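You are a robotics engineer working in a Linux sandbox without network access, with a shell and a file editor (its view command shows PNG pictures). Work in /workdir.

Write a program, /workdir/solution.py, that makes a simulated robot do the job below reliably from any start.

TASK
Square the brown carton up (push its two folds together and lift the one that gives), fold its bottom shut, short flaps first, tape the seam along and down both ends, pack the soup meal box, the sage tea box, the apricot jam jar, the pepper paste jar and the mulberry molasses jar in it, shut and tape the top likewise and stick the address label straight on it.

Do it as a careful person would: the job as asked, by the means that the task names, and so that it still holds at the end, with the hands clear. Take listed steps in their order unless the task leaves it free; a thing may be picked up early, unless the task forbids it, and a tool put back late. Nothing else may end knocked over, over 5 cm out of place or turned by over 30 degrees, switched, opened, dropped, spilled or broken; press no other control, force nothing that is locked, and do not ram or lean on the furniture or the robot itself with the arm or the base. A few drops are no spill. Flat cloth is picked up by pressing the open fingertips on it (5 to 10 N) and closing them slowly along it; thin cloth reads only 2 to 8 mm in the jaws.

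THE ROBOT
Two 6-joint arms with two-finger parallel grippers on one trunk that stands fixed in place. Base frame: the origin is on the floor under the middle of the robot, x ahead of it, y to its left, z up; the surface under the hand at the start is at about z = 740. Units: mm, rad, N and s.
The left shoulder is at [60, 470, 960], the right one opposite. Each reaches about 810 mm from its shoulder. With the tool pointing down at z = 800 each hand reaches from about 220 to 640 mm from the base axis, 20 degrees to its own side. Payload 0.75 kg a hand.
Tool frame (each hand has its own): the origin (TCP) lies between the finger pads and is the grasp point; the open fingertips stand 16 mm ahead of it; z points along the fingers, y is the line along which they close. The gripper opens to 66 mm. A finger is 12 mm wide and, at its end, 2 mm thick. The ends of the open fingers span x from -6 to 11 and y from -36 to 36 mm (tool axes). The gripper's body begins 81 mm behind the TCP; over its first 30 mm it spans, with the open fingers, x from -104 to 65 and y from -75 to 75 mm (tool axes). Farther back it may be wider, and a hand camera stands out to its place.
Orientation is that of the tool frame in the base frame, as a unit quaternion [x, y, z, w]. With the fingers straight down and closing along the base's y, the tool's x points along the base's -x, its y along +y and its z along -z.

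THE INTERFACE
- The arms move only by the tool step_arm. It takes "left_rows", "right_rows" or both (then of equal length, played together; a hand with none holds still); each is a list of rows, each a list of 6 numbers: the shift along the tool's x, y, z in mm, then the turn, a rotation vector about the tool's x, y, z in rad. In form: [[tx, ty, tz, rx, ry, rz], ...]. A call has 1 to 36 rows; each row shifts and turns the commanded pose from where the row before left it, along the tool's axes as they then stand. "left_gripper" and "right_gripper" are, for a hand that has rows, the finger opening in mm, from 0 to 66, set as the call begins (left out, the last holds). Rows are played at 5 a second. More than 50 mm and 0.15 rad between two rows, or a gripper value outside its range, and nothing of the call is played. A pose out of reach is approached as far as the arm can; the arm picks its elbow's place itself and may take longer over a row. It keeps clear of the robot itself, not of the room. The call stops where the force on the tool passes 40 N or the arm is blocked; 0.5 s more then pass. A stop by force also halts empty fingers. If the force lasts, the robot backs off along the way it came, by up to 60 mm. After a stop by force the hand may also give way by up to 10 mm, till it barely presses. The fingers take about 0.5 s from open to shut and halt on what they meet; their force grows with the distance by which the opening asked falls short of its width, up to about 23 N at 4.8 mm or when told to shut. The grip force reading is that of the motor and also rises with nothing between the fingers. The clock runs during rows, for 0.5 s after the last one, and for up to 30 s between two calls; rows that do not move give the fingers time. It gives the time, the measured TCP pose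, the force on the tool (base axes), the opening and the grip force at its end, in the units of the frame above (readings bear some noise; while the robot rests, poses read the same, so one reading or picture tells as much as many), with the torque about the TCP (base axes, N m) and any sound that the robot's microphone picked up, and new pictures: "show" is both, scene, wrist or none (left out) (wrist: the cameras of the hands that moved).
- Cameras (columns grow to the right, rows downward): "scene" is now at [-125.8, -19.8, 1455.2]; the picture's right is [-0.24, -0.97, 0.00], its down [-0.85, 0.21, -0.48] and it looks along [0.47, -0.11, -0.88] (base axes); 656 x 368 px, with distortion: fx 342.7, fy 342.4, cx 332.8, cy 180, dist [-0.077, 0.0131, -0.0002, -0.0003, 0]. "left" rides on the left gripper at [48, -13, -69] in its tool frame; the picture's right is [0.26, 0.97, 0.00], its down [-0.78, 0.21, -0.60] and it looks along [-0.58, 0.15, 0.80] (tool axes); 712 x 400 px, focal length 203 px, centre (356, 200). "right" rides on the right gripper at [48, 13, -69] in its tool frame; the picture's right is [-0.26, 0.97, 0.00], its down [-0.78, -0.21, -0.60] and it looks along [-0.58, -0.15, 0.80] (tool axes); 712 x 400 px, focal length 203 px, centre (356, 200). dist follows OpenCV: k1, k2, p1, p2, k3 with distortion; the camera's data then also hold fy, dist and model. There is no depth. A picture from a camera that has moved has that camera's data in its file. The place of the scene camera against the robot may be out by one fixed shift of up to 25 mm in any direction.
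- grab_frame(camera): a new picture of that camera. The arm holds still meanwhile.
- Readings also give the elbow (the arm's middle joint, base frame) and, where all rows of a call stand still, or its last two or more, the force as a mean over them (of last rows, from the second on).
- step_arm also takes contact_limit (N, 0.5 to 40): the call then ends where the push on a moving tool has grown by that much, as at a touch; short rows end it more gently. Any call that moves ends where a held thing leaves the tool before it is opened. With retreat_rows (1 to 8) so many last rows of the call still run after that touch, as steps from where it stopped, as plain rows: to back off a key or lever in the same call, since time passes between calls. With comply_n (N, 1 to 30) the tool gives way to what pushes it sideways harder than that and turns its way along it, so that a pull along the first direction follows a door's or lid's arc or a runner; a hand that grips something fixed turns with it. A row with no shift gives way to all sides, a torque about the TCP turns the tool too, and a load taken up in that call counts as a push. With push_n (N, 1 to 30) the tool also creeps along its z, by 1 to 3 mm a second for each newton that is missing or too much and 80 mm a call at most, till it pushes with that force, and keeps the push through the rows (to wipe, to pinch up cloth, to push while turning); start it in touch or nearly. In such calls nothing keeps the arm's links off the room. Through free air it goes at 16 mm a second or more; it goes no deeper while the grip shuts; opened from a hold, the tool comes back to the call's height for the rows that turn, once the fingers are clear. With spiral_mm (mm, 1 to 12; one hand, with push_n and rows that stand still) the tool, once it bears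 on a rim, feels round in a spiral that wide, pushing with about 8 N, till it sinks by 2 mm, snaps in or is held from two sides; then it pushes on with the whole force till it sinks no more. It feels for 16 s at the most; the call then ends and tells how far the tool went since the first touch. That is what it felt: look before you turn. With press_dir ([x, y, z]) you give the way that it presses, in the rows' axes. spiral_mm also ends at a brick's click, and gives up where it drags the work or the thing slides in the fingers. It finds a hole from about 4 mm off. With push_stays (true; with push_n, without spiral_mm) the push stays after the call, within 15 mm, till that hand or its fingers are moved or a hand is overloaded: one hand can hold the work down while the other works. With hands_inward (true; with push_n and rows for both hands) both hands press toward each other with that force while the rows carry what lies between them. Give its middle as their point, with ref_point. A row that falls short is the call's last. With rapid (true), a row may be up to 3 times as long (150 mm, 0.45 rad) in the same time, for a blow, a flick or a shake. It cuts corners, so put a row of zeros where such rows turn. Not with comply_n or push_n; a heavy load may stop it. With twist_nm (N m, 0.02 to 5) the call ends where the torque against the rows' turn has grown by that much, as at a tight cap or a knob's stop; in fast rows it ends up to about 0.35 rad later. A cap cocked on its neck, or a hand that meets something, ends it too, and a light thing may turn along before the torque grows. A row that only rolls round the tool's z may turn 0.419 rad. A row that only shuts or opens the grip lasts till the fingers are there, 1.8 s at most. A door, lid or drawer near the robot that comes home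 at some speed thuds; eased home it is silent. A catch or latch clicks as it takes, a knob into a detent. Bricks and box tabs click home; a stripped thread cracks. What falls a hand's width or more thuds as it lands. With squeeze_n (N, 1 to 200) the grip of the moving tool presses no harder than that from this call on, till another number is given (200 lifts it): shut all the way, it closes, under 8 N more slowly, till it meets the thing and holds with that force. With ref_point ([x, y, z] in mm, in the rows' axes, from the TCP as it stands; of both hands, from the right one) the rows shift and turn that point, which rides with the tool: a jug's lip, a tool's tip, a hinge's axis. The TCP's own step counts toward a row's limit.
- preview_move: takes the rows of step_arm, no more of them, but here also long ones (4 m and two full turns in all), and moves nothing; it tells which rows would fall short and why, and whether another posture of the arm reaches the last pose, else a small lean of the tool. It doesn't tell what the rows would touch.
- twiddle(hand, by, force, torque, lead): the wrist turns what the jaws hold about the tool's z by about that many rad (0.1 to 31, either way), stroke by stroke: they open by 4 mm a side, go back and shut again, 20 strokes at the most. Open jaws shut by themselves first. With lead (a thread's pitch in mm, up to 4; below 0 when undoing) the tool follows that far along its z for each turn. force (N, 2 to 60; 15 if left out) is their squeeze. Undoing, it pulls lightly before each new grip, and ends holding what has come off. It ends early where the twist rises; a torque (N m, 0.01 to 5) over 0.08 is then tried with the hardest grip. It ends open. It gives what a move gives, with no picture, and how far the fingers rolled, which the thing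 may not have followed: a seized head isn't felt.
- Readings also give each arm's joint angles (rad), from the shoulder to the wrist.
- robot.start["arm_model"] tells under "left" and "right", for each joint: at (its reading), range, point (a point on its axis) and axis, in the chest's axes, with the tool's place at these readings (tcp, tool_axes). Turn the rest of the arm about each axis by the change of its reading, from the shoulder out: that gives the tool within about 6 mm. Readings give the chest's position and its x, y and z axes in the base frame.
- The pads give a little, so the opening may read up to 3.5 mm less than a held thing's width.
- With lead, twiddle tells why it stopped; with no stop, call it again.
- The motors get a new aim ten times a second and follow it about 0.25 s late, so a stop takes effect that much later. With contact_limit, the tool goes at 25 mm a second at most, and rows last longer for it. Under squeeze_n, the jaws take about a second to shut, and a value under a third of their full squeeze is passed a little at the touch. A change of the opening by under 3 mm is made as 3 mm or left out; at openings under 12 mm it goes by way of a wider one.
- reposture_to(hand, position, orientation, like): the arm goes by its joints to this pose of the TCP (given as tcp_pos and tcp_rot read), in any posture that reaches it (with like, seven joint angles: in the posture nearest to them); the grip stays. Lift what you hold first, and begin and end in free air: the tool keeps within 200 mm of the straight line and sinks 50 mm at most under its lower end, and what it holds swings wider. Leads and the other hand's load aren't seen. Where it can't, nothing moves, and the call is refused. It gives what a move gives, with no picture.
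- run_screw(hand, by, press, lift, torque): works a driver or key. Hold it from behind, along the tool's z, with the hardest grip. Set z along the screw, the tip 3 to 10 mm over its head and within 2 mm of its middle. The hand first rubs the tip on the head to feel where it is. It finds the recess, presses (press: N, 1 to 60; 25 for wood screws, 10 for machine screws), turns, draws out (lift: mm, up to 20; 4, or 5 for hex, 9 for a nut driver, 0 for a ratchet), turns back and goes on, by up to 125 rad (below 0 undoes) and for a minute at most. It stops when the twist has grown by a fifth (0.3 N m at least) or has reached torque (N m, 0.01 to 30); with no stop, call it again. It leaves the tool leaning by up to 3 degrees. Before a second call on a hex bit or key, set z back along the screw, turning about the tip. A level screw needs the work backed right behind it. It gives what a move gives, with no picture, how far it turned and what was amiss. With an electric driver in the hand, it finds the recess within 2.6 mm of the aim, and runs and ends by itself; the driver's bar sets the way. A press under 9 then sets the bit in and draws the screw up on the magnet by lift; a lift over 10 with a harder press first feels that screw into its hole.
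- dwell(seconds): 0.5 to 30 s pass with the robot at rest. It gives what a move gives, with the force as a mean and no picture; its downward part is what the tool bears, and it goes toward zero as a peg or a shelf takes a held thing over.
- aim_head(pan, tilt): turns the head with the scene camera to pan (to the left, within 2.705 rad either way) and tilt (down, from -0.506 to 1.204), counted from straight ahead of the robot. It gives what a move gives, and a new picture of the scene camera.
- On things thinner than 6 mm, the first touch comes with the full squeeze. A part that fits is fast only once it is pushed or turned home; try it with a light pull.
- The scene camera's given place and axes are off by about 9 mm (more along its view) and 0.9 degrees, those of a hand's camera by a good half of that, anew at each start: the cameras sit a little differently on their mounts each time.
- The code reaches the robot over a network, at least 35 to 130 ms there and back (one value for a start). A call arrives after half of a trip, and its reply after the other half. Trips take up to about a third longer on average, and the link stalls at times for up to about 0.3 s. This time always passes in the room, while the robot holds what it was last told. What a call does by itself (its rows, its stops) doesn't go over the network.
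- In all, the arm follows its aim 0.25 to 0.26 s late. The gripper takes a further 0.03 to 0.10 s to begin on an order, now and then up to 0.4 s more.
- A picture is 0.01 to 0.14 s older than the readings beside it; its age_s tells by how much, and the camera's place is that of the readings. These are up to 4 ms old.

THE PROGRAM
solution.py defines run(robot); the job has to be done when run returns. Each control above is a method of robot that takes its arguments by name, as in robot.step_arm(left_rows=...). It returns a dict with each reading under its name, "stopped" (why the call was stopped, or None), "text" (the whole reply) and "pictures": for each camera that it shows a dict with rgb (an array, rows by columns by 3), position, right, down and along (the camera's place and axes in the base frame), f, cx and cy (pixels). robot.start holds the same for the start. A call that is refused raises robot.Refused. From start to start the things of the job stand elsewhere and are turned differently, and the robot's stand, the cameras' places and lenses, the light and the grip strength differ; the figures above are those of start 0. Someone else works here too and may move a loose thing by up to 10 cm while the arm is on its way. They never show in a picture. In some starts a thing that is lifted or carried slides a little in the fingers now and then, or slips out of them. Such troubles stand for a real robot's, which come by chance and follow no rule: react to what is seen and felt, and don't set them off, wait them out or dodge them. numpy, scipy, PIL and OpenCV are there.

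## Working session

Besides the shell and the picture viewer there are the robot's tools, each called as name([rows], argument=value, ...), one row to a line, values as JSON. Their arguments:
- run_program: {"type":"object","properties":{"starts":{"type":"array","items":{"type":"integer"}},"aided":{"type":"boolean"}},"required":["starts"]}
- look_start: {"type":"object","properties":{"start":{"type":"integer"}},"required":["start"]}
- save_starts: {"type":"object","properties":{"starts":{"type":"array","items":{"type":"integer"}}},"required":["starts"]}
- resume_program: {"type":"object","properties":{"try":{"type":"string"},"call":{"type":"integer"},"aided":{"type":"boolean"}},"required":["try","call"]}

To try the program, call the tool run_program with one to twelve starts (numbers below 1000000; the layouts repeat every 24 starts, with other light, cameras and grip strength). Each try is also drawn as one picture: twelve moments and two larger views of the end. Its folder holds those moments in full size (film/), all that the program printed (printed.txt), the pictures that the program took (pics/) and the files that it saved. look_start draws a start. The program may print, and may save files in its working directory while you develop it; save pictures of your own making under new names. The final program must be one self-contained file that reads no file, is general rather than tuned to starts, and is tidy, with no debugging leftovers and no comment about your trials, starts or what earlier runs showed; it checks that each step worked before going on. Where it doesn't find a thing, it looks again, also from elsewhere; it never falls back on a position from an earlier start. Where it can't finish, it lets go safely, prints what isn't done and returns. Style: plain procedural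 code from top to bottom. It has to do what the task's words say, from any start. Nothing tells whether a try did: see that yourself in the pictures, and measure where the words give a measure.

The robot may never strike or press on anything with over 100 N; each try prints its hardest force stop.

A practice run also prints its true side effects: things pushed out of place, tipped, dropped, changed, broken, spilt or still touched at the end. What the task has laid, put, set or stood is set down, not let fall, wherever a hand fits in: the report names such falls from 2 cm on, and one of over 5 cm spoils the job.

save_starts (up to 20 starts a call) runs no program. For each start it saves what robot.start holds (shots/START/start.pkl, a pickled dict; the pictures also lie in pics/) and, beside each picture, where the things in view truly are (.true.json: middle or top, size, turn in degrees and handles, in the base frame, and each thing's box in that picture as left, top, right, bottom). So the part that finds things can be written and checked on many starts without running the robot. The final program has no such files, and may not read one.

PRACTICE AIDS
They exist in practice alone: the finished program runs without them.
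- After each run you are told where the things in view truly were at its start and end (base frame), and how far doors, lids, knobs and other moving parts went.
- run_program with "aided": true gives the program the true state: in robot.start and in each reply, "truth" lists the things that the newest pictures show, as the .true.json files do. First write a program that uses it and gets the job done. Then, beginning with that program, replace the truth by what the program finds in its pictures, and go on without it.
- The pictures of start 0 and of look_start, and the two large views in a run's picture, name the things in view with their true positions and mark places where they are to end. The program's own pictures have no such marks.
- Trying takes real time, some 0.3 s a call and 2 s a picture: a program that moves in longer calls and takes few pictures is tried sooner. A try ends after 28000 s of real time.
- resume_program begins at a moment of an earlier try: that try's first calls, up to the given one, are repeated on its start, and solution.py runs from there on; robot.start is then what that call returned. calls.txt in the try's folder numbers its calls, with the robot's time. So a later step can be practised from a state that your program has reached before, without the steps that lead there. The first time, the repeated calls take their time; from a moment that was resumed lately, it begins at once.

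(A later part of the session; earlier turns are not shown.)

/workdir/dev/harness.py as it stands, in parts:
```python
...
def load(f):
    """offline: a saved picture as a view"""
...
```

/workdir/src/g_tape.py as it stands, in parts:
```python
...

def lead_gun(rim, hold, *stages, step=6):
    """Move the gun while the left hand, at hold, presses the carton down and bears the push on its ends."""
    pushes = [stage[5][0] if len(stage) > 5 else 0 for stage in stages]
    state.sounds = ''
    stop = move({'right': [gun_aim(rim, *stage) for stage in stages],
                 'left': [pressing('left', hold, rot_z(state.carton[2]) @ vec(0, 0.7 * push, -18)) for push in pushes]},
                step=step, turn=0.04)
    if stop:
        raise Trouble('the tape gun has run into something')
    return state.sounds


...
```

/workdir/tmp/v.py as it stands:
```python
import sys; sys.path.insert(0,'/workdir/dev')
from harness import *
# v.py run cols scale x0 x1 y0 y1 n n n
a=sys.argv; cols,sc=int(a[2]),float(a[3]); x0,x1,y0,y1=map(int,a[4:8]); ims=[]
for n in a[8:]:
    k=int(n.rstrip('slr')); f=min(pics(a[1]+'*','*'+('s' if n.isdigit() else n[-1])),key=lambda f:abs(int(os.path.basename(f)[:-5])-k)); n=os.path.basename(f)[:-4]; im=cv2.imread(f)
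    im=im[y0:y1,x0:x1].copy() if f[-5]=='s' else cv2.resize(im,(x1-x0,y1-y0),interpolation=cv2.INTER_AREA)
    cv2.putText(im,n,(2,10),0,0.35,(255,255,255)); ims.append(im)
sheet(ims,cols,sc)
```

```bash
cd /workdir && sed -n '/== survey/,/== clear_goods/p;/== spread_flaps/,$p' runs/150_start33/log.txt | grep -vE 'lag|pick_up.look|travel.swing|set_grip l.*w6|views_from|share' | sed 's/shift_good.//' | cut -c1-110 | head -75; echo; sed -n '/== fold_shut: call 203/,/== tape/p;/== fold_shut: call 241/,/== tape/p' runs/150_start33/log.txt | grep -E 'taped|  gun|heard' | sed 's/tape_seam.//; s/lead_gun //' | cut -c1-130 | head -24; grep -A3 -B3 '^#541' runs/150_start34/log.txt | cut -c1-150
```

```text
== survey: call 49
#53 pick_up l[348 121 835] F[ 1 -1  2] w66
#54 pick_up.settle l[349 122 833] F[-5  4  0] w66
#55 pick_up.settle l[351 123 834] F[ 0 -1 -4] w66
#56 pick_up l[351 123 827] F[ 0 -1  2] w66
#57 pick_up l[351 123 789] F[ 1 -2  2] w66
#58 pick_up.set_grip l[351 123 789] F[ 2 -2  8] w51
#59 carry l[580 492 864] F[-10  -1  -1] w51
#60 set_down l[580 491 814] F[2 0 0] w51
#61 set_down.settle l[578 489 811] F[-2  0  0] w51
#62 set_down.settle l[578 488 811] F[ 3  1 -6] w51
#63 set_down.settle l[580 486 814] F[ 7  0 -5] w51
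#64 set_down l[581 486 807] F[-1  1  1] w51
#65 set_down l[581 486 789] F[2 0 1] w51
#67 set_down l[583 486 865] F[ 0  0 -3] w62
#69 review_goods.look C[445, -75, 742] y-90 t0
#74 pick_up l[421 100 809] F[ 1 -2  2] w66
#75 pick_up l[421 100 801] F[0 0 2] w66
#76 pick_up l[422  99 765] F[2 0 2] w66
#77 pick_up.set_grip l[422  99 765] F[1 0 6] w52
#78 carry l[480 488 839] F[-6  0  0] w52
#79 set_down l[480 488 789] F[1 0 1] w52
#80 set_down l[479 489 780] F[2 0 1] w52
#81 set_down l[480 490 766] F[ 2 -1  2] w52 STOP stopped in row 5 (left hand): the force on the tool changed b
#83 set_down l[482 490 845] F[ 0  0 -4] w62
#85 review_goods.look C[445, -75, 742] y-90 t0
#90 pick_up l[343 240 835] F[ 1 -1  2] w66
#91 pick_up l[344 239 828] F[ 0 -1  2] w66
#92 pick_up l[343 240 790] F[0 1 2] w66
#93 pick_up.set_grip l[344 240 790] F[ 1 -1  6] w51
#94 carry l[379 489 819] F[-4  0  0] w51
#95 set_down l[379 489 813] F[ 0 -1  0] w51
#96 set_down l[381 489 806] F[1 0 1] w51
#97 set_down l[379 488 790] F[0 1 0] w51 STOP stopped in row 5 (left hand): the force on the tool changed by a
#99 set_down l[380 489 869] F[-1  0 -4] w62
#101 review_goods.look C[445, -75, 742] y-90 t0
#106 pick_up l[481 492 811] F[ 1 -1  2] w66
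#107 pick_up l[481 492 803] F[1 0 3] w66
#108 pick_up l[481 492 765] F[1 0 2] w66
#109 pick_up.set_grip l[481 492 765] F[-1  0  4] w52
#110 carry l[480 488 795] F[ 6  0 -4] w52
#111 set_down l[479 489 789] F[1 1 2] w52
#112 set_down l[478 488 780] F[0 0 1] w52
#113 set_down l[478 488 765] F[-2  2  9] w52
#115 set_down l[481 488 838] F[ 0  0 -4] w62
#117 review_goods.look C[445, -75, 742] y-90 t0
#122 pick_up l[490 286 835] F[ 1 -1  2] w66
#123 pick_up l[490 286 829] F[1 0 2] w66
#124 pick_up l[490 286 791] F[ 1 -1  2] w66
#125 pick_up.set_grip l[490 287 790] F[-1  2  4] w51
#126 carry l[580 415 820] F[-10   1   0] w51
#127 set_down l[579 414 814] F[1 0 1] w51
#128 set_down l[579 414 805] F[ 0 -2  1] w51
#129 set_down l[579 414 790] F[-3  0  6] w51
#131 set_down l[580 415 863] F[ 0  0 -4] w62
#133 review_goods.look C[445, -75, 742] y-90 t0
#138 pick_up l[455 212 811] F[1 0 2] w66
#139 pick_up l[456 212 804] F[ 1 -1  2] w66
#140 pick_up l[455 212 766] F[2 0 2] w66
#141 pick_up.set_grip l[454 212 765] F[ 3 -1  6] w48
#142 carry l[480 385 854] F[ 7 -1 -2] w48
#143 set_down l[481 384 789] F[2 0 2] w48
#144 set_down l[479 384 782] F[1 0 1] w48
#145 set_down l[479 384 765] F[ 1 -1  7] w48
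#147 set_down l[479 385 839] F[ 0  0 -4] w62
#149 review_goods.look C[445, -75, 742] y-90 t0
== clear_goods: call 149
== spread_flaps: call 412
#417 pack.pick_up l[479 474 808] F[ 2 -1  2] w66
#418 pack.pick_up l[479 477 802] F[2 0 2] w66
#419 pack.pick_up l[481 483 786] F[-2  1  2] w66 STOP stopped in row 7 (left hand): the force on the tool chan
#420 pack.pick_up l[483 451 865] F[ 1  0 -4] w66
#445 pick_up l[480 385 811] F[-1  0  2] w66
#446 pick_up l[480 385 803] F[ 1 -1  2] w66
#447 pick_up l[479 384 765] F[ 1 -1  3] w66

      gun [-8.8  2.  20.6 -0.2  0.   0. ] 0.42
      gun [-9.2  0.7 23.1 -0.1 -3.  -1.6] 0.62
      gun [-9.2  3.1 22.6  0.6 -3.1 -1.6] 0.62
#272 l[ 292 -161  934] F[ 0  3 21] w40 r[ 343  -93 1146] F[5 8 1] w22 heard: rip, rip
      gun [-8.3  5.1 23.3  0.2 -3.2 -2.4] 0.72
#278 l[ 290 -162  933] F[ 0 -5 22] w40 r[ 342 -373 1140] F[2 1 9] w23 heard: snap
      gun [-7.3 13.7 22.3  0.4 -8.4 -3.1] 0.35
#286 l[ 343 -171  935] F[-2  9 17] w40 r[ 335 -503 1030] F[ 1 -7 -1] w23 heard: rip, rip
#288 l[ 342 -172  933] F[ 2 -6 20] w40 r[ 336 -462 1069] F[-1 -6 -8] w23 heard: snap
#299 is_taped.look C[279, -193, 866] y-90 t90 bB51 fB52 rB87 rW89
      taped .............................................
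      gun [-6.9  5.5 15.3  0.8  0.   0. ] 0.53
      gun [-5.9  3.6 14.9  0.2 -2.9 -2.1] 0.62
#323 l[ 291 -157  934] F[-1  4 21] w40 r[ 350  -90 1148] F[ 7 10  3] w22 heard: rip, rip
      gun [-6.   4.3 14.8  0.  -3.5 -2.2] 0.66
#328 l[ 289 -158  933] F[-2  3 21] w40 r[ 351 -170 1160] F[-2 -3  4] w22 heard: rip
#329 l[ 290 -158  934] F[-1 -2 22] w40 r[ 345 -369 1140] F[ 4  3 11] w23 heard: rip, rip, rip, rip, rip
#330 l[ 290 -158  934] F[-1 -1 23] w40 r[ 347 -438 1124] F[1 3 9] w23 heard: rip, rip
      gun [-8.   5.1 15.2 -0.5 -8.2 -2.3] 0.37
#337 l[ 342 -168  935] F[ 0  0 19] w40 r[ 341 -494 1026] F[ 1 -7 -2] w23 heard: rip, rip
#339 l[ 343 -168  934] F[ 2 -8 21] w40 r[ 340 -452 1065] F[-2 -7 -7] w23 heard: snap
#350 is_taped.look C[281, -190, 866] y-91 t90 bB90 fB90 rB90 rW90
      taped #############################################
      taped ############
#539 travel.swing l[ 229  539 1081] F[ 3 -1  4] w40
#540 tape.put_gun_back r[ 638 -543 1030] F[-12   2  -8] w22
      lag [ 1  0 -7]
#541 tape.put_gun_back r[ 438 -578  922] F[-3  0 -2] w0 STOP stopped in row 26 (right hand): the held thing left the tool; the comm
      lag [0 0 0]
#542 put_gun_back.set_grip r[ 438 -578  921] F[2 0 1] w66
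      lag [ 0  0 -1]
```

```bash
cd /workdir && cat > tmp/g5.py <<'E'
import sys,glob,pickle,re
for r in sorted(sum((glob.glob('/workdir/runs/%s_*'%a) for a in sys.argv[1:]),[])):
    L=open(r+'/log.txt').read().split('\n'); out=[]; F=None
    for i,l in enumerate(L):
        if l.startswith('      gun ['):
            v=[float(x) for x in re.findall(r'-?[\d.]+',l)]
            if v[4]==0 and v[5]==0:
                out.append(' | p%.0f x%.0f z'%(v[2],v[0]))
                n=[int(x.split()[0][1:]) for x in L[i-3:i] if x.startswith('#')][-1]
                try: F=pickle.load(open(r+'/im/%03dr.pkl'%n,'rb'))['read']['right_finger_force']
                except Exception: pass
            out[-1]+=' %.0f'%v[1]
    print(r[-11:],F,''.join(out))
E
python3 tmp/g5.py 141 142 145 146 149 150; python3 tmp/v.py 2>&1 | tail -1; ls runs/150_start34/im | tail -32 | grep png | tr '\n' ' '
```

```text
/141_start6 32.3  | p17 x-4 z 8 4 9 10 | p18 x-5 z 4 3 7 10
/141_start7 32.3  | p18 x-9 z 5 8 8 9 | p16 x-8 z 2 3 4 5
/141_start8 32.5  | p17 x-7 z 3 2 3 6 | p18 x-6 z 5 4 2 8
/141_start9 None 
142_start10 26.4  | p22 x-8 z 3 2 4 7 | p22 x-8 z 2 2 2 4
142_start11 32.4  | p20 x-8 z 6 5 7 9 | p20 x-9 z 7 5 4 9
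142_start24 21.6  | p18 x-8 z 3 3 3 4 | p21 x-8 z 4 4 3 4
142_start25 29.5  | p19 x-7 z 6 7 7 8 | p22 x-7 z 3 2 8 12
142_start26 28.0  | p18 x-4 z 0 -0 2 3
/142_start9 32.4  | p19 x-5 z 4 5 6 9 | p20 x-6 z 5 4 6 6
145_start26 28.1  | p18 x-6 z 6 5 5 6 5 7 10 11 | p28 x5 z -2 -2 -0
145_start27 32.8  | p21 x-9 z 2 2 4 5 | p11 x7 z -1 4 7 8
145_start28 32.0  | p21 x-10 z 11 8 10 11 | p21 x-11 z 8 7 8 11
145_start29 32.2  | p21 x-10 z 0 -0 2 2 | p18 x-7 z 2 7 7 8
146_start26 29.0  | p16 x-1 z 2 4 4 4 | p17 x-2 z 0 1 2 3
146_start30 20.8  | p18 x-7 z 4 6 7 11 | p18 x-7 z 3 2 9 11
146_start31 32.2  | p20 x-6 z 4 3 4 7 | p21 x-6 z 7 4 4 6
146_start32 33.0  | p20 x-9 z 0 0 -1 -0 | p19 x-10 z 2 2 -0 -1
146_start50 None 
49_start269 32.5  | p18 x-3 z 1 -1 1 2 | p19 x-5 z -0 -2 1 2 0 2 | p17 x-4 z 2 2 0 -1
49_start289 22.5  | p20 x-7 z 7 7 6 11 | p21 x-7 z 7 9 8 13
49_start314 23.0  | p19 x-9 z 5 4 4 9 | p18 x-6 z 5 6 5 11
149_start33 18.6  | p20 x-10 z 6 6 4 8 | p21 x-8 z 5
149_start34 22.5  | p18 x-8 z 3 2 2 7
149_start50 32.0  | p20 x-5 z -0 -1 1 0 | p20 x-6 z -2 -5 -3 -1
150_start33 25.0  | p21 x-9 z 2 1 3 5 14 | p15 x-7 z 6 4 4 5
150_start34 22.5  | p19 x-7 z 3 3 6 8 | p22 x-13 z 3 3 -0 7
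IndexError: list index out of range
509s.png 514s.png 518r.png 522r.png 532r.png 545s.png 546s.png 550l.png 555r.png 557s.png 558s.png 562l.png 576r.png 579r.png 607s.png 608s.png 
```

```bash
cd /workdir && ls && wc -l src/*.py dev/*.py && cat dev/harness.py && cat tmp/whole.py
```

```text
ck
dev
lg
m
mont.py
pics
runs
shots
solution.py
src
start0
tmp
z
   395 src/a_base.py
   229 src/b_see.py
   209 src/c_survey.py
    58 src/d_carton.py
   196 src/d_goods.py
   164 src/e_erect.py
   110 src/f_close.py
   210 src/g_tape.py
    73 src/h_pack.py
   129 src/i_label.py
    65 src/z_run.py
    45 dev/dry.py
    56 dev/edge.py
   165 dev/harness.py
   140 dev/job.py
    47 dev/kin.py
    25 dev/lay.py
   169 dev/mot.py
    15 dev/shots.py
    21 dev/survey0.py
    33 dev/vis.py
  2554 total
"""development only: loads src/*.py as one module, logs, checkpoints"""
import sys,glob,os,pickle,json,types,time,traceback,re
import numpy as np, cv2
np.set_printoptions(precision=1,suppress=True,linewidth=220)
def build():
    s=''.join(open(f).read() for f in sorted(glob.glob('/workdir/src/*.py')))
    return re.sub(r'(?m)^ *note\(.*\n','',s.replace('; peek()',''))
m=types.ModuleType('main'); sys.modules['main']=m
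for f in sorted(glob.glob('/workdir/src/*.py')): exec(compile(open(f).read(),f,'exec'),m.__dict__)
from main import *
D=types.SimpleNamespace(marks=[],n=0,truth={},fresh=[],verbose=False,log=None)
def T(n): return D.truth[n]
def C(n): return vec(*D.truth[n]['centre'])
def tsum():
    out=[]
    for t in D.fresh:
        n=t['name'].replace('brown carton','C')
        if 'moves' in t:
            if abs(t['now'])>1.5: out.append(n[2:].replace('bottom flap','B').replace('top flap','T').replace(' ','').replace('wall','W').replace('front','f').replace('back','b').replace('left','l').replace('right','r')+'%d'%t['now'])
        elif n=='C': out.append('C%s y%d t%d'%([int(x) for x in t['centre']],t['yaw'],t['tilt']))
    return ' '.join(sorted(out))
def say(*a):
    print(*a); D.log.write(' '.join(map(str,a))+'\n')
def note(*a): D.log.write(' '.join(map(str,a))+'\n')
class Proxy:
    def __init__(s,r): s.r=r; s.start=r.start; s.Refused=r.Refused
    def __getattr__(s,name):
        def f(**k):
            who=[x.name for x in traceback.extract_stack()[:-1] if '/src/' in x.filename and x.name not in('call','move','go','<lambda>')]
            D.n+=1
            try: r=getattr(s.r,name)(**k)
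            except s.r.Refused as e: D.n-=1; note('#%d REFUSED'%D.n,who,str(e)[:200]); raise
            if r.get('truth') is not None and r.get('pictures'):
                D.fresh=r['truth']; D.truth.update({t['name']:t for t in r['truth']})
            rd=r if 'time_s' in r else state.reply
            for c,p in (r.get('pictures') or {}).items():
                cv2.imwrite(f'im/{D.n:03d}{c[0]}.png',p['rgb'][:,:,::-1])
                pickle.dump(dict(data={a:b for a,b in p.items() if a!='rgb'},read={a:b for a,b in rd.items() if a not in('pictures','truth','arm_model')},truth=r.get('truth'),known=dict(D.truth),errors=state.errors,things=state.things,gains=state.gains),open(f'im/{D.n:03d}{c[0]}.pkl','wb'))
            line='#%d %s'%(D.n,'.'.join(who[-2:]) or name)
            for h in SIDE:
                if h+'_rows' in k or k.get('hand')==h:
                    p=forward(h,np.delete(rd[h+'_joint angles'],2)+state.errors[h][:6])[0]
                    line+=' %s%s F%s w%.0f'%(h[0],p.round().astype(int),np.round(rd[h+'_ft_force']).astype(int),rd[h+'_gripper_width'])
            line+=''.join(' '+l for l in r['text'].split('\n') if l.startswith('heard'))
            if r.get('stopped'): line+=' STOP '+str(r['stopped'])[:70]
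            if r.get('pictures'): line+=' '+tsum()
            odd=r.get('stopped') and 'as much as was asked' not in r['text']
            (say if odd or (D.verbose and name!='dwell') else note)(line)
            return r
        return f
def checkpoint(name):
    d={k:v for k,v in vars(state).items() if k not in('robot','reply')}
    pickle.dump(dict(state=d,n=D.n,truth=D.truth,t=state.reply['time_s'],q=np.r_[joint_readings('left'),joint_readings('right')]),open('st/%04d.pkl'%D.n,'wb'))
    note('== %s: call %d'%(name,D.n)); D.marks.append('%s %d'%(name,D.n))
def START(robot): return os.path.basename(os.getcwd()).split('_')[-1]
def begin(robot,verbose=False):
    os.makedirs('im',exist_ok=True); os.makedirs('st',exist_ok=True); D.log=open('log.txt','w',buffering=1); D.verbose=verbose
    m.start_up(Proxy(robot)); D.n=0
    D.truth={t['name']:t for t in robot.start.get('truth') or []}
    if robot.start['time_s']>0:
        q=np.r_[joint_readings('left'),joint_readings('right')]
        for f in sorted(glob.glob('/workdir/runs/*/st/*.pkl'),reverse=True):
            if int(f.split('/')[3][:3])<79: continue
            s=pickle.load(open(f,'rb'))
            if abs(s['t']-robot.start['time_s'])<4 and ('_'+START(robot)+'/') in f and np.abs(s['q']-q).max()<0.06 and s.get('start',START(robot))==START(robot):
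                vars(state).update(s['state']); D.n=s['n']; D.truth=s['truth']
                L=[l.split() for l in open(f.split('/st/')[0]+'/calls.txt') if l[0].isdigit()]
                D.n=int(min(L,key=lambda l:abs(float(l[1])-robot.start['time_s'])+0.001*abs(int(l[0])-s['n']))[0]); return
        raise SystemExit('no checkpoint %s %s %s'%(robot.start['time_s'],q.round(2).tolist(),os.getcwd()))
def steps(*fs):
    for f in fs:
        f,*a=f if isinstance(f,tuple) else (f,)
        t=time.process_time()
        try: f(*a)
        except Exception as e:
            say('FAILED',f.__name__,repr(e),[(x.name,x.lineno) for x in traceback.extract_tb(e.__traceback__)][1:]); checkpoint('failed'); look(); return False
        checkpoint(f.__name__)
    return True
def away():
    state.robot.r.aim_head(pan=2.6,tilt=-0.4)
def load(f):
    """offline: a saved picture as a view"""
    d=pickle.load(open(f[:-4]+'.pkl','rb')); name={'s':'scene','l':'left','r':'right'}[f[-5]]
    class R:
        def grab_frame(s,camera): return dict(d['read'],pictures={name:dict(d['data'],rgb=cv2.imread(f)[:,:,::-1])})
        def dwell(s,**k): return d['read']
    state.sounds=''; state.robot=R(); state.reply=d['read']; state.errors=d['errors']; state.things=d['things']; D.truth=d['known']; D.fresh=d['truth'] or []
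    if d.get('gains'): state.gains=dict(d['gains'])
    elif getattr(D,'dir',None)!=os.path.dirname(f): state.gains={}
    D.dir=os.path.dirname(f)
    return look(name)
def bgr(v): return np.uint8(np.clip(v.shot.rgb[:,:,::-1],0,255)).copy()
def sheet(ims,cols,scale=1,name='/workdir/tmp/m.png'):
    ims=[cv2.resize(i,None,fx=scale,fy=scale,interpolation=cv2.INTER_AREA if scale<1 else cv2.INTER_CUBIC) for i in ims]
    H,Wd=max(i.shape[0] for i in ims),max(i.shape[1] for i in ims); ims=[np.pad(i,((0,H-i.shape[0]),(0,Wd-i.shape[1]),(0,0))) for i in ims]
    ims+=[ims[0]*0]*(-len(ims)%cols); cv2.imwrite(name,np.vstack([np.hstack(ims[i:i+cols]) for i in range(0,len(ims),cols)]))
def dots(im,v,P,col=(0,255,255),s=1):
    for u in project(v,np.reshape(P,(-1,3)))*s:
        if 0<=u[0]<im.shape[1] and 0<=u[1]<im.shape[0]: im[int(u[1]),int(u[0])]=col
def pics(run,pat='*'): return sorted(glob.glob('/workdir/runs/%s/im/%s.png'%(run,pat)))
def terr():
    """errors of the noted places against the truth"""
    out=[]
    for n,p in state.places.items():
        k={'flat carton':'brown carton','tape gun':'red tape gun','label':'address label'}.get(n,n)
        if k not in D.truth: continue
        t=T(k); c=vec(*(t['handles'][0] if 'gun' in k else t['centre'])); e=p[:2]-c[:2]
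        a=wrap(p[2]-t['yaw']-(90 if n in('flat carton','label') else 0),180)
        out.append('%s(%.0f,%.0f%s)'%(n[:4],*e,'' if 'jar' in n else ',%.0f'%a))
    return ' '.join(out)

_move=m.move
def _logged(ways,*a,**k):
    r=_move(ways,*a,**k)
    note('      lag',*[(pose_now(h)[0]-state.aim[h][0]).round().astype(int) for h in ways])
    if getattr(D,'trace',None): D.trace(ways)
    return r
m.move=move=_logged

def cerr():
    """the noted carton place against the truth"""
    F={t['name'][13:]:t for t in D.fresh if t['name'].startswith('brown carton ')}
    if 'inside' in F and D.truth['brown carton'] in D.fresh:
        t=D.truth['brown carton']; c=vec(*(F['inside']['top'] if t['tilt']>45 else t['centre']))
        return 'cerr %s'%np.round([*(state.carton[:2]-c[:2]),wrap(state.carton[2]-t['yaw']-90,180)],1)
    return 'cerr ?'
_locate=m.locate_carton
def _loc(*a,**k):
    r=_locate(*a,**k); note('      carton',state.carton.round(),'skew %.0f'%r[0],r[1].round(),cerr()); return r
m.locate_carton=locate_carton=_loc

def gun_truth():
    """gun frame at the handle's middle, in the tool, from the truth"""
    t=T('red tape gun'); p,R=pose_now('right')
    hc=R.T@(vec(*t['handles'][0])-p); d=unit(R.T@(vec(*t['centre'])-vec(*t['handles'][0])))
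    y=vec(0,1,0); z=unit(np.cross(d,y)); n=np.cross(z,d); a=np.arctan2(17,90.7)
    x=d*np.cos(a)-n*np.sin(a); G=np.column_stack([x,np.cross(z,x),z])
    return hc,G
def gun_say():
    if not any(t['name']=='red tape gun' for t in D.fresh): return 'no gun'
    h,G=gun_truth(); return 'gun %s pitch %.1f give %.1f roller %s'%(h.round(1),np.degrees(np.arctan2(G[0,0],G[2,0])),np.degrees(np.arcsin(G[1,0])),(h+G@ROLLER).round())

def true_carton():
    F={t['name'][13:]:t for t in D.truth.values() if t['name'].startswith('brown carton ')}
    t=T('brown carton'); yaw=wrap(t['yaw']+90,180); c=vec(*t['centre'][:2],0)
    return vec(*(c+np.sign(state.carton[0]-c[0])*rot_z(yaw)@vec(77,0,0))[:2],yaw)
def gun_trace(rim,both=False):
    def f(ways):
        if len(ways)<2: return
        heard=[l for l in state.reply['text'].split('\n') if l.startswith('heard')]; w=opening('right'); rp=state.reply
        look(); fr=D.fresh
        out='#%d %s'%(D.n,' '.join(heard)[7:])
        if any(t['name']=='red tape gun' for t in D.fresh):
            c=true_carton(); h,G=gun_truth(); p,R=pose_now('right'); Z=rot_z(c[2]); o=Z.T@(p+R@(h+G@ROLLER)-vec(*c[:2],rim)); a=(Z.T@R@G)[:,0]
            gs=gun_seat(*state.gun); e=Z.T@(p+R@(gs[0]+gs[1]@ROLLER)-vec(*state.carton[:2],rim)); e[0]-=state.seam_ahead
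            out+=' u%.0f z%.0f x%.0f (thinks %.0f) lean%.0f tilt%.0f give%.0f pitch%.0f'%(-o[1],o[2],o[0],e[0],np.degrees(np.arctan2(a[1],-a[2])),np.degrees(np.arcsin(a[0])),-np.degrees(np.arcsin(G[1,0])),np.degrees(np.arctan2(G[0,0],G[2,0])))
        say(out,' '.join(x for x in tsum().split() if x[:2] in('bB','bT')))
        if both: look('right')
    D.trace=f

m.note=note
m.peek=lambda: look() if D.truth and getattr(D,'peek',True) else None
def FROM(name='get_ready',to=None):
    J=[tuple(j[1:]) for j in m.JOB]; names=[f[0].__name__+''.join('_%s'%str(a)[:4] for a in f[1:2]) for f in J]
    return J[names.index(name):names.index(to)+1 if to else None]
import sys; sys.path.insert(0,'/workdir/dev')
from harness import *
def run(robot):
    begin(robot); steps(*FROM()); say(*D.marks)
```

```bash
cd /workdir && cat src/a_base.py src/z_run.py
```

```text
"""Square up a flat carton, tape its bottom, pack it, tape its top and label it.

Units are mm and N; angles are in degrees, except for joints and rows. A pose is a pair of
position and rotation matrix in the base frame. The joint readings are calibrated against the
cameras first, and all poses in this file are true poses.
"""
import itertools
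import re
from types import SimpleNamespace

import cv2
import numpy as np
from scipy.spatial.transform import Rotation

SIDE = {'left': 1, 'right': -1}
TABLE = 740

UPPER_ARM, FOREARM, HAND, CRANK = 305.9, 300.0, 199.7, 0.1974
JOINT_RANGE = np.array([[-3.054, 3.054], [-1.815, 1.222], [0.035, 3.106],
                        [-3.054, 3.054], [-1.832, 2.199], [-3.054, 3.054]])
STIFFNESS = np.array([85, 230, 190, 45, 120, 20.0])  # N m per rad
# How far the joints sag for each metre of the wrist's and the tool's lever, and how far they trail unloaded (rad).
WRIST_SAG = np.array([0, 0.0354, 0.0246, 0, 0, 0])
TOOL_SAG = np.array([0, 0.0106, 0.0026, 0.044, 0.033, 0])
PLAY = np.array([0.005, 0.0032, 0.0055, 0.0031, 0.0021, 0.0069])
TIP = 0, 0, 16
NO_LOAD = 0, (0, 0, 0)  # a weight, and where it hangs in the tool

state = SimpleNamespace()


class Trouble(Exception):
    """A step did not work."""


# ---------------------------------------------------------------- geometry

def vec(*values):
    return np.array(values, float)


def unit(v):
    return v / np.linalg.norm(v, axis=-1, keepdims=True)


def sin(angle):
    return np.sin(np.radians(angle))


def cos(angle):
    return np.cos(np.radians(angle))


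def heading(v):
    return np.degrees(np.arctan2(v[1], v[0]))


def wrap(angle, period=360):
    return (angle + period / 2) % period - period / 2


def rot_x(angle):
    c, s = cos(angle), sin(angle)
    return np.array([[1, 0, 0], [0, c, -s], [0, s, c]])


def rot_y(angle):
    c, s = cos(angle), sin(angle)
    return np.array([[c, 0, s], [0, 1, 0], [-s, 0, c]])


def rot_z(angle):
    c, s = cos(angle), sin(angle)
    return np.array([[c, -s, 0], [s, c, 0], [0, 0, 1]])


def turn_of(matrix):
    return Rotation.from_matrix(matrix).as_rotvec()


def matrix_of(turn):
    return Rotation.from_rotvec(turn).as_matrix()


def facing(yaw, pitch=0, roll=0):
    """Tool axes whose fingers lean from straight down toward yaw; unrolled, the camera is below."""
    return rot_z(yaw) @ rot_y(180 - pitch) @ rot_z(roll)


def tip_at(point, axes, tip=TIP):
    """The pose that has the fingertips, or another place of the tool, at a point."""
    return point - axes @ tip, axes


def shifted(pose, by):
    return pose[0] + by, pose[1]


def raised(pose, height):
    return shifted(pose, vec(0, 0, height))


def backed(pose, by):
    return shifted(pose, -by * pose[1][:, 2])


def between(a, b, part):
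    return a[0] + part * (b[0] - a[0]), a[1] @ matrix_of(part * turn_of(a[1].T @ b[1]))


# ---------------------------------------------------------------- the arms

def shoulder(hand):
    return vec(60, 470 * SIDE[hand], 960)


def forward(hand, joints):
    """The tool's pose at these joint angles."""
    q = np.degrees(joints + vec(0, CRANK, -CRANK, 0, 0, 0))
    mirror = -SIDE[hand]
    upper = rot_z(mirror * q[0]) @ rot_y(q[1])
    fore = upper @ rot_y(q[2])
    axes = fore @ rot_z(mirror * q[3]) @ rot_y(q[4]) @ rot_z(mirror * q[5])
    return shoulder(hand) + UPPER_ARM * upper[:, 2] + FOREARM * fore[:, 2] + HAND * axes[:, 2], axes


def inverse(hand, pose, near=None):
    """Joint angles for a pose, with the wrist's posture nearest to near; None if out of reach."""
    wrist = pose[0] - HAND * pose[1][:, 2] - shoulder(hand)
    reach = np.linalg.norm(wrist)
    if not 60 < reach < UPPER_ARM + FOREARM - 1:
        return None
    pan = np.arctan2(wrist[1], wrist[0])
    tilt = np.arccos(wrist[2] / reach)
    tilt -= np.arccos((UPPER_ARM ** 2 + reach ** 2 - FOREARM ** 2) / (2 * UPPER_ARM * reach))
    bend = np.arccos((reach ** 2 - UPPER_ARM ** 2 - FOREARM ** 2) / (2 * UPPER_ARM * FOREARM))
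    m = (rot_z(np.degrees(pan)) @ rot_y(np.degrees(tilt + bend))).T @ pose[1]
    a, b, c = np.arctan2(m[1, 2], m[0, 2]), np.arccos(np.clip(m[2, 2], -1, 1)), np.arctan2(m[2, 1], -m[2, 0])
    mirror = vec(-1, 1, 1, -1, 1, -1) if hand == 'left' else 1
    plain = vec(pan, tilt - CRANK, bend + CRANK, a, b, c) * mirror
    flipped = wrap(vec(pan, tilt - CRANK, bend + CRANK, a + np.pi, -b, c + np.pi), 2 * np.pi) * mirror
    if near is None or np.abs(plain - near).sum() < np.abs(flipped - near).sum():
        return plain
    return flipped


def joint_room(joints):
    """How far the nearest joint is from its stop."""
    if joints is None:
        return -1
    return min((joints - JOINT_RANGE[:, 0]).min(), (JOINT_RANGE[:, 1] - joints).min())


def reachable(hand, poses, near=None, room=0.1):
    """Whether the arm can follow these poses without a jump and with something to spare."""
    for k, pose in enumerate(poses):
        joints = inverse(hand, pose, near)
        if joints is None or joint_room(joints - state.errors[hand][:6]) < room or joints[2] < 0.35 + room:
            return False
        if k and np.abs(joints - near).max() > 1:
            return False
        near = joints
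    return True


def joint_readings(hand):
    return np.delete(state.reply[hand + '_joint angles'], 2)


def joints_now(hand):
    return joint_readings(hand) + state.errors[hand][:6]


def pose_now(hand):
    return forward(hand, joints_now(hand))


def pose_reading(hand):
    return vec(*state.reply[hand + '_tcp_pos']), Rotation.from_quat(state.reply[hand + '_tcp_rot']).as_matrix()


def opening(hand):
    return state.reply[hand + '_gripper_width']


def levers(hand, joints, *points):
    """How points that ride with the tool move with each joint, in m per rad."""
    def places(trial):
        position, axes = forward(hand, trial)
        return position + np.array(points) @ axes.T

    return (np.array([places(joints + 1e-5 * axis) for axis in np.eye(6)]) - places(joints)).swapaxes(0, 1) / 1e-2


def pressing(hand, pose, force, point=TIP):
    """The aim under which the soft arm, standing at pose, exerts a force at a point of the tool."""
    joints = inverse(hand, pose, joints_now(hand))
    if joints is None:
        raise Trouble(f'a place is out of the {hand} arm\'s reach')
    return forward(hand, joints + levers(hand, joints, point)[0] @ force / STIFFNESS)


def order_for(hand, joints, senses):
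    """The joint readings to ask for so that the joints, turning in these senses, get to these true angles."""
    tool, wrist, load = levers(hand, joints, (0, 0, 0), (0, 0, -HAND), state.load[hand][1])[..., 2]
    sag = -(TOOL_SAG * tool + WRIST_SAG * wrist + state.load[hand][0] * load / STIFFNESS)
    return joints - state.errors[hand][:6] + state.trim[hand] - sag + senses * (PLAY + 0.45 * np.abs(sag))


# ---------------------------------------------------------------- keeping clear

def hull(pose, width=66):
    """Points on the outside of a hand."""
    half = width / 2
    points = [(x * (6 + 24 * t), y * (half + 3 + 29 * t), 16 - 82 * t)
              for t in np.linspace(0, 1, 5) for x in (-1, 0, 1) for y in (-1, 1)]
    points += itertools.product((-22, 22), range(-75, 76, 25), (-81, -110))
    points += [(x, y, z) for x, z in ((45, -66), (68, -78), (72, -105)) for y in (-35, 0, 35)]
    points += itertools.product((-60, -104), (-15, 15), (-86, -125))
    points += itertools.product((-40, 40), (-40, 40), (-150, -200, -240))
    return pose[0] + np.array(points) @ pose[1].T


def block(middle, yaw, half, top):
    """An upright block on the table."""
    return SimpleNamespace(middle=vec(*middle[:2], 0), yaw=yaw, half=vec(*half), top=top)


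def beside(points, thing):
    """How far points lie from a block, seen from above."""
    return (np.abs((points - thing.middle) @ rot_z(thing.yaw))[..., :2] - thing.half).max(-1)


def gap(points, thing):
    return np.maximum(beside(points, thing), points[:, 2] - thing.top).min()


def clearance(points, but=()):
    """The least distance of these points from the known things."""
    return min(gap(points, thing) for name, thing in state.things.items() if name not in but)


# ---------------------------------------------------------------- moving

def call(control, **arguments):
    reply = getattr(state.robot, control)(**arguments)
    if 'time_s' in reply:
        state.reply = reply
        state.sounds += ' '.join(re.findall(r'heard: (.*)', reply['text'])) + ' '
    return reply


def lay_out(ways, step, turn):
    """Cut the ways of both hands into poses that lie one row apart."""
    paths = {hand: [state.aim[hand]] for hand in ways}
    for ends in zip(*ways.values()):
        legs = [(paths[hand][-1], end) for hand, end in zip(ways, ends)]
        rows = max(max(np.linalg.norm(b[0] - a[0]) / step, np.linalg.norm(turn_of(a[1].T @ b[1])) / turn)
                   for a, b in legs)
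        for hand, (a, b) in zip(ways, legs):
            paths[hand] += [between(a, b, part) for part in np.linspace(0, 1, int(rows) + 2)[1:]]
    return paths


def orders_for(hand, path):
    """For each pose of a path: the pose to ask for, and the senses in which the joints turn there."""
    joints, orders = inverse(hand, path[0], joints_now(hand)), [(state.order[hand], state.senses[hand])]
    for pose in path[1:]:
        before, joints = joints, inverse(hand, pose, joints)
        if joints is None or joint_room(joints - state.errors[hand][:6]) < 0.02:
            raise Trouble(f'a place is out of the {hand} arm\'s reach')
        senses = np.clip(orders[-1][1] + (joints - (joints if before is None else before)) / 0.002, -1, 1)
        orders.append((forward(hand, order_for(hand, joints, senses)), senses))
    return orders


def move(ways, step=30, turn=0.09, wait=0, grip=None, **options):
    """Move hands through poses ({hand: pose or list of poses}); tells why it stopped, if it did."""
    ways = {hand: [way] if isinstance(way, tuple) else list(way) for hand, way in ways.items()}
    paths = {hand: path + path[-1:] * wait for hand, path in lay_out(ways, step, turn).items()}
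    orders = {hand: orders_for(hand, path) for hand, path in paths.items()}
    rows = {hand: np.array([np.r_[a[1].T @ (b[0] - a[0]), turn_of(a[1].T @ b[1])]
                            for (a, _), (b, _) in itertools.pairwise(orders[hand])]) for hand in ways}
    if (np.linalg.norm(np.vstack(list(rows.values())).reshape(-1, 2, 3), axis=2) > (49, 0.148)).any():
        if step < 2:
            raise Trouble('a way leads through a kink of the arm')
        return move(ways, step / 2, turn / 2, wait, grip, **options)
    for hand in ways if grip is not None else ():
        options[hand + '_gripper'] = grip
    count = len(next(iter(paths.values()))) - 1
    for first in range(0, count, 36):
        last = min(first + 36, count)
        options.update({hand + '_rows': rows[hand][first:last].tolist() for hand in ways})
        leads = {hand: state.order[hand][0] - pose_reading(hand)[0] for hand in ways}
        reply = call('step_arm', **options)
        for hand in ways:
            state.aim[hand], (state.order[hand], state.senses[hand]) = paths[hand][last], orders[hand][last]
            if reply['stopped']:
                note_stop(hand, orders[hand][first:last + 1], leads[hand], reply)
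        if reply['stopped']:
            if 'left the tool' not in reply['stopped'] or any(state.load[hand][0] for hand in ways):
                return reply['stopped']
            # A flap has slipped from between empty fingers: go on with the rest of the way.
            done = min(count, first + int(re.search(r'in row (\d+)', reply['text']).group(1)) + 1)
            return move({hand: path[done:] for hand, path in paths.items()}, step * 1.01, turn * 1.01)
    return None


def note_stop(hand, orders, lead, reply):
    """Work out where the robot's command, which began a call with this lead on the tool, lies after a stop."""
    state.aim[hand], state.order[hand] = pose_now(hand), forward(hand, order_for(hand, joints_now(hand), 0))
    row = re.search(r'in row (\d+)', reply['text'])
    if row:
        k = min(int(row.group(1)), len(orders) - 1)
        (a, _), (b, state.senses[hand]) = orders[k - 1], orders[k]
        if 'on the row\'s line' in reply['text']:
            along = b[0] - a[0]
            state.order[hand] = between(a, b, (pose_reading(hand)[0] + lead - a[0]) @ along / max(along @ along, 1e-6))


def go(hand, way, **options):
    return move({hand: way}, **options)


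def nudge(hand, by, **options):
    return go(hand, shifted(state.aim[hand], vec(*by)), **options)


def set_grip(hand, width, **options):
    return go(hand, state.aim[hand], grip=width, wait=3, **options)


def touch_down(hand, pose, force=6):
    """Lower a hand onto what lies under it at about this pose; tells how much higher that was."""
    go(hand, raised(pose, 22), step=15)
    settle(hand)
    go(hand, raised(pose, 12), step=4)
    if not go(hand, raised(pose, -25), step=3, contact_limit=force):
        raise Trouble(f'the {hand} hand found nothing to bear on')
    return pose_now(hand)[0][2] - pose[0][2]


def settle(hand, within=2):
    """In free air, work off what the arm still lags behind its aim."""
    for _ in range(3):
        if np.abs(state.aim[hand][0] - pose_now(hand)[0]).max() < within:
            break
        short = inverse(hand, state.aim[hand], joints_now(hand)) - joints_now(hand)
        state.trim[hand] = state.trim[hand] + np.clip(short, -0.02, 0.02) * (short * state.senses[hand] > 0)
        state.senses[hand] = np.where(np.abs(short) > 0.002, np.sign(short), state.senses[hand])
        go(hand, state.aim[hand], wait=1)


def swing(hand, joints, halvings=3):
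    """Go to these joint angles, all joints together."""
    state.trim[hand] = np.zeros(6)
    senses = np.sign(joints - joints_now(hand))
    order = np.clip(order_for(hand, joints, senses), *JOINT_RANGE.T)
    position, axes = forward(hand, order)
    try:
        call('reposture_to', hand=hand, position=position.tolist(), like=np.insert(order, 2, 0).tolist(),
             orientation=Rotation.from_matrix(axes).as_quat().tolist())
        state.aim[hand], state.order[hand], state.senses[hand] = forward(hand, joints), (position, axes), senses
    except state.robot.Refused:
        if halvings:
            swing(hand, (joints_now(hand) + joints) / 2, halvings - 1)
            swing(hand, joints, halvings - 1)
        elif go(hand, forward(hand, joints), step=10):
            raise Trouble(f'the {hand} arm finds no way') from None


def travel(hand, pose, near=None):
    """Take an empty hand to a pose, over whatever stands in between."""
    start, end = joints_now(hand), inverse(hand, pose, near)
    if end is None or joint_room(end - state.errors[hand][:6]) < 0.01:
        raise Trouble(f'a place is out of the {hand} arm\'s reach')
    wanted = min(30, *(clearance(hull(forward(hand, joints))) - 5 for joints in (start, end)))
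    routes = [[start, end]]
    for lift in (0.15, 0.3, 0.5, 0.7):
        up = vec(0, -lift, 0, 0, 0, 0)
        routes += [[start, (start + end) / 2 + up, end], [start, start + up, end + up, end]]

    def room(route):
        return min(clearance(hull(forward(hand, a + part * (b - a))))
                   for a, b in itertools.pairwise(route) for part in np.linspace(0, 1, 16))

    route = next((route for route in routes if room(route) >= wanted), None) or max(routes, key=room)
    for joints in route[1:]:
        swing(hand, joints)


def park(*hands):
    """Take hands out of the scene camera's view of the table."""
    for hand in hands:
        travel(hand, (vec(230, 540 * SIDE[hand], 1080), facing(20 * SIDE[hand], 15)))


# ---------------------------------------------------------------- the job

def start_up(robot):
    state.robot, state.reply, state.places, state.gains = robot, robot.start, {}, {}
    state.sounds = ''
    state.things = {'unknown': block((450, 0), 0, (250, 900), TABLE + 80), 'stand': block((100, 0), 0, (100, 700), 835)}
    state.errors = {'scene': np.zeros(7), 'left': np.zeros(12), 'right': np.zeros(12)}
    state.aim, state.order, state.senses, state.trim, state.load = {}, {}, {}, {}, {}
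    for hand in SIDE:
        state.aim[hand], state.order[hand], state.load[hand] = pose_now(hand), pose_reading(hand), NO_LOAD
        state.senses[hand], state.trim[hand] = np.zeros(6), np.zeros(6)


def get_ready():
    park('left', 'right')
    call('aim_head', pan=-0.25, tilt=0.93)


def stand_bottom_up():
    stand_up(BOTTOM_RIM, max(345, state.table_front + 92), -198)


def stand_top_up():
    stand_up(TOP_RIM, np.clip(state.table_front + 90, 348, 366), -26)


def let_go():
    """Put down what the hands hold and take them clear."""
    for hand in SIDE:
        try:
            if hand == 'right' and 'tape gun' in state.places and 'tape gun' not in state.things:
                go(hand, raised(pose_now(hand), 120), step=15)
                put_gun_back()
            elif state.load[hand][0]:
                go(hand, raised(pose_now(hand), TABLE + 20 - pose_now(hand)[0][2]), step=5, contact_limit=8)
        except (Trouble, state.robot.Refused) as trouble:
            print(f'The {hand} hand could not put down what it holds: {trouble}.')
        state.load[hand] = NO_LOAD
        call('step_arm', **{hand + '_rows': [[0] * 6] * 3 + [[0, 0, -20, 0, 0, 0]] * 4, hand + '_gripper': 66})


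# What a step is there for, the step, and its arguments.
JOB = [
    ('find the things', get_ready), ('find the things', calibrate), ('find the things', survey),
    ('make room for the carton', clear_goods),
    ('square the carton up', square_up), ('square the carton up', stand_bottom_up),
    ('fold the bottom shut', fold_shut, BOTTOM_RIM), ('tape the bottom', tape, BOTTOM_RIM),
    ('turn the carton over', turn_over), ('turn the carton over', stand_top_up), ('spread the top flaps', spread_flaps),
    *((f'pack the {name}', pack, name) for name in GOODS),
    ('shut the top', push_carton, 'left', -180, SPREAD), ('shut the top', fold_shut, TOP_RIM),
    ('tape the top', tape, TOP_RIM), ('stick the label on', stick_label)]


def run(robot):
    start_up(robot)
    for done, (_, step, *arguments) in enumerate(JOB):
        try:
            step(*arguments)
        except (Trouble, robot.Refused) as trouble:
            let_go()
            print(f'Stopped: {trouble}. Not done:', ', '.join(dict.fromkeys(aim for aim, *_ in JOB[done:])) + '.')
            return
    print('The carton is taped at both ends, packed and labelled.')
```

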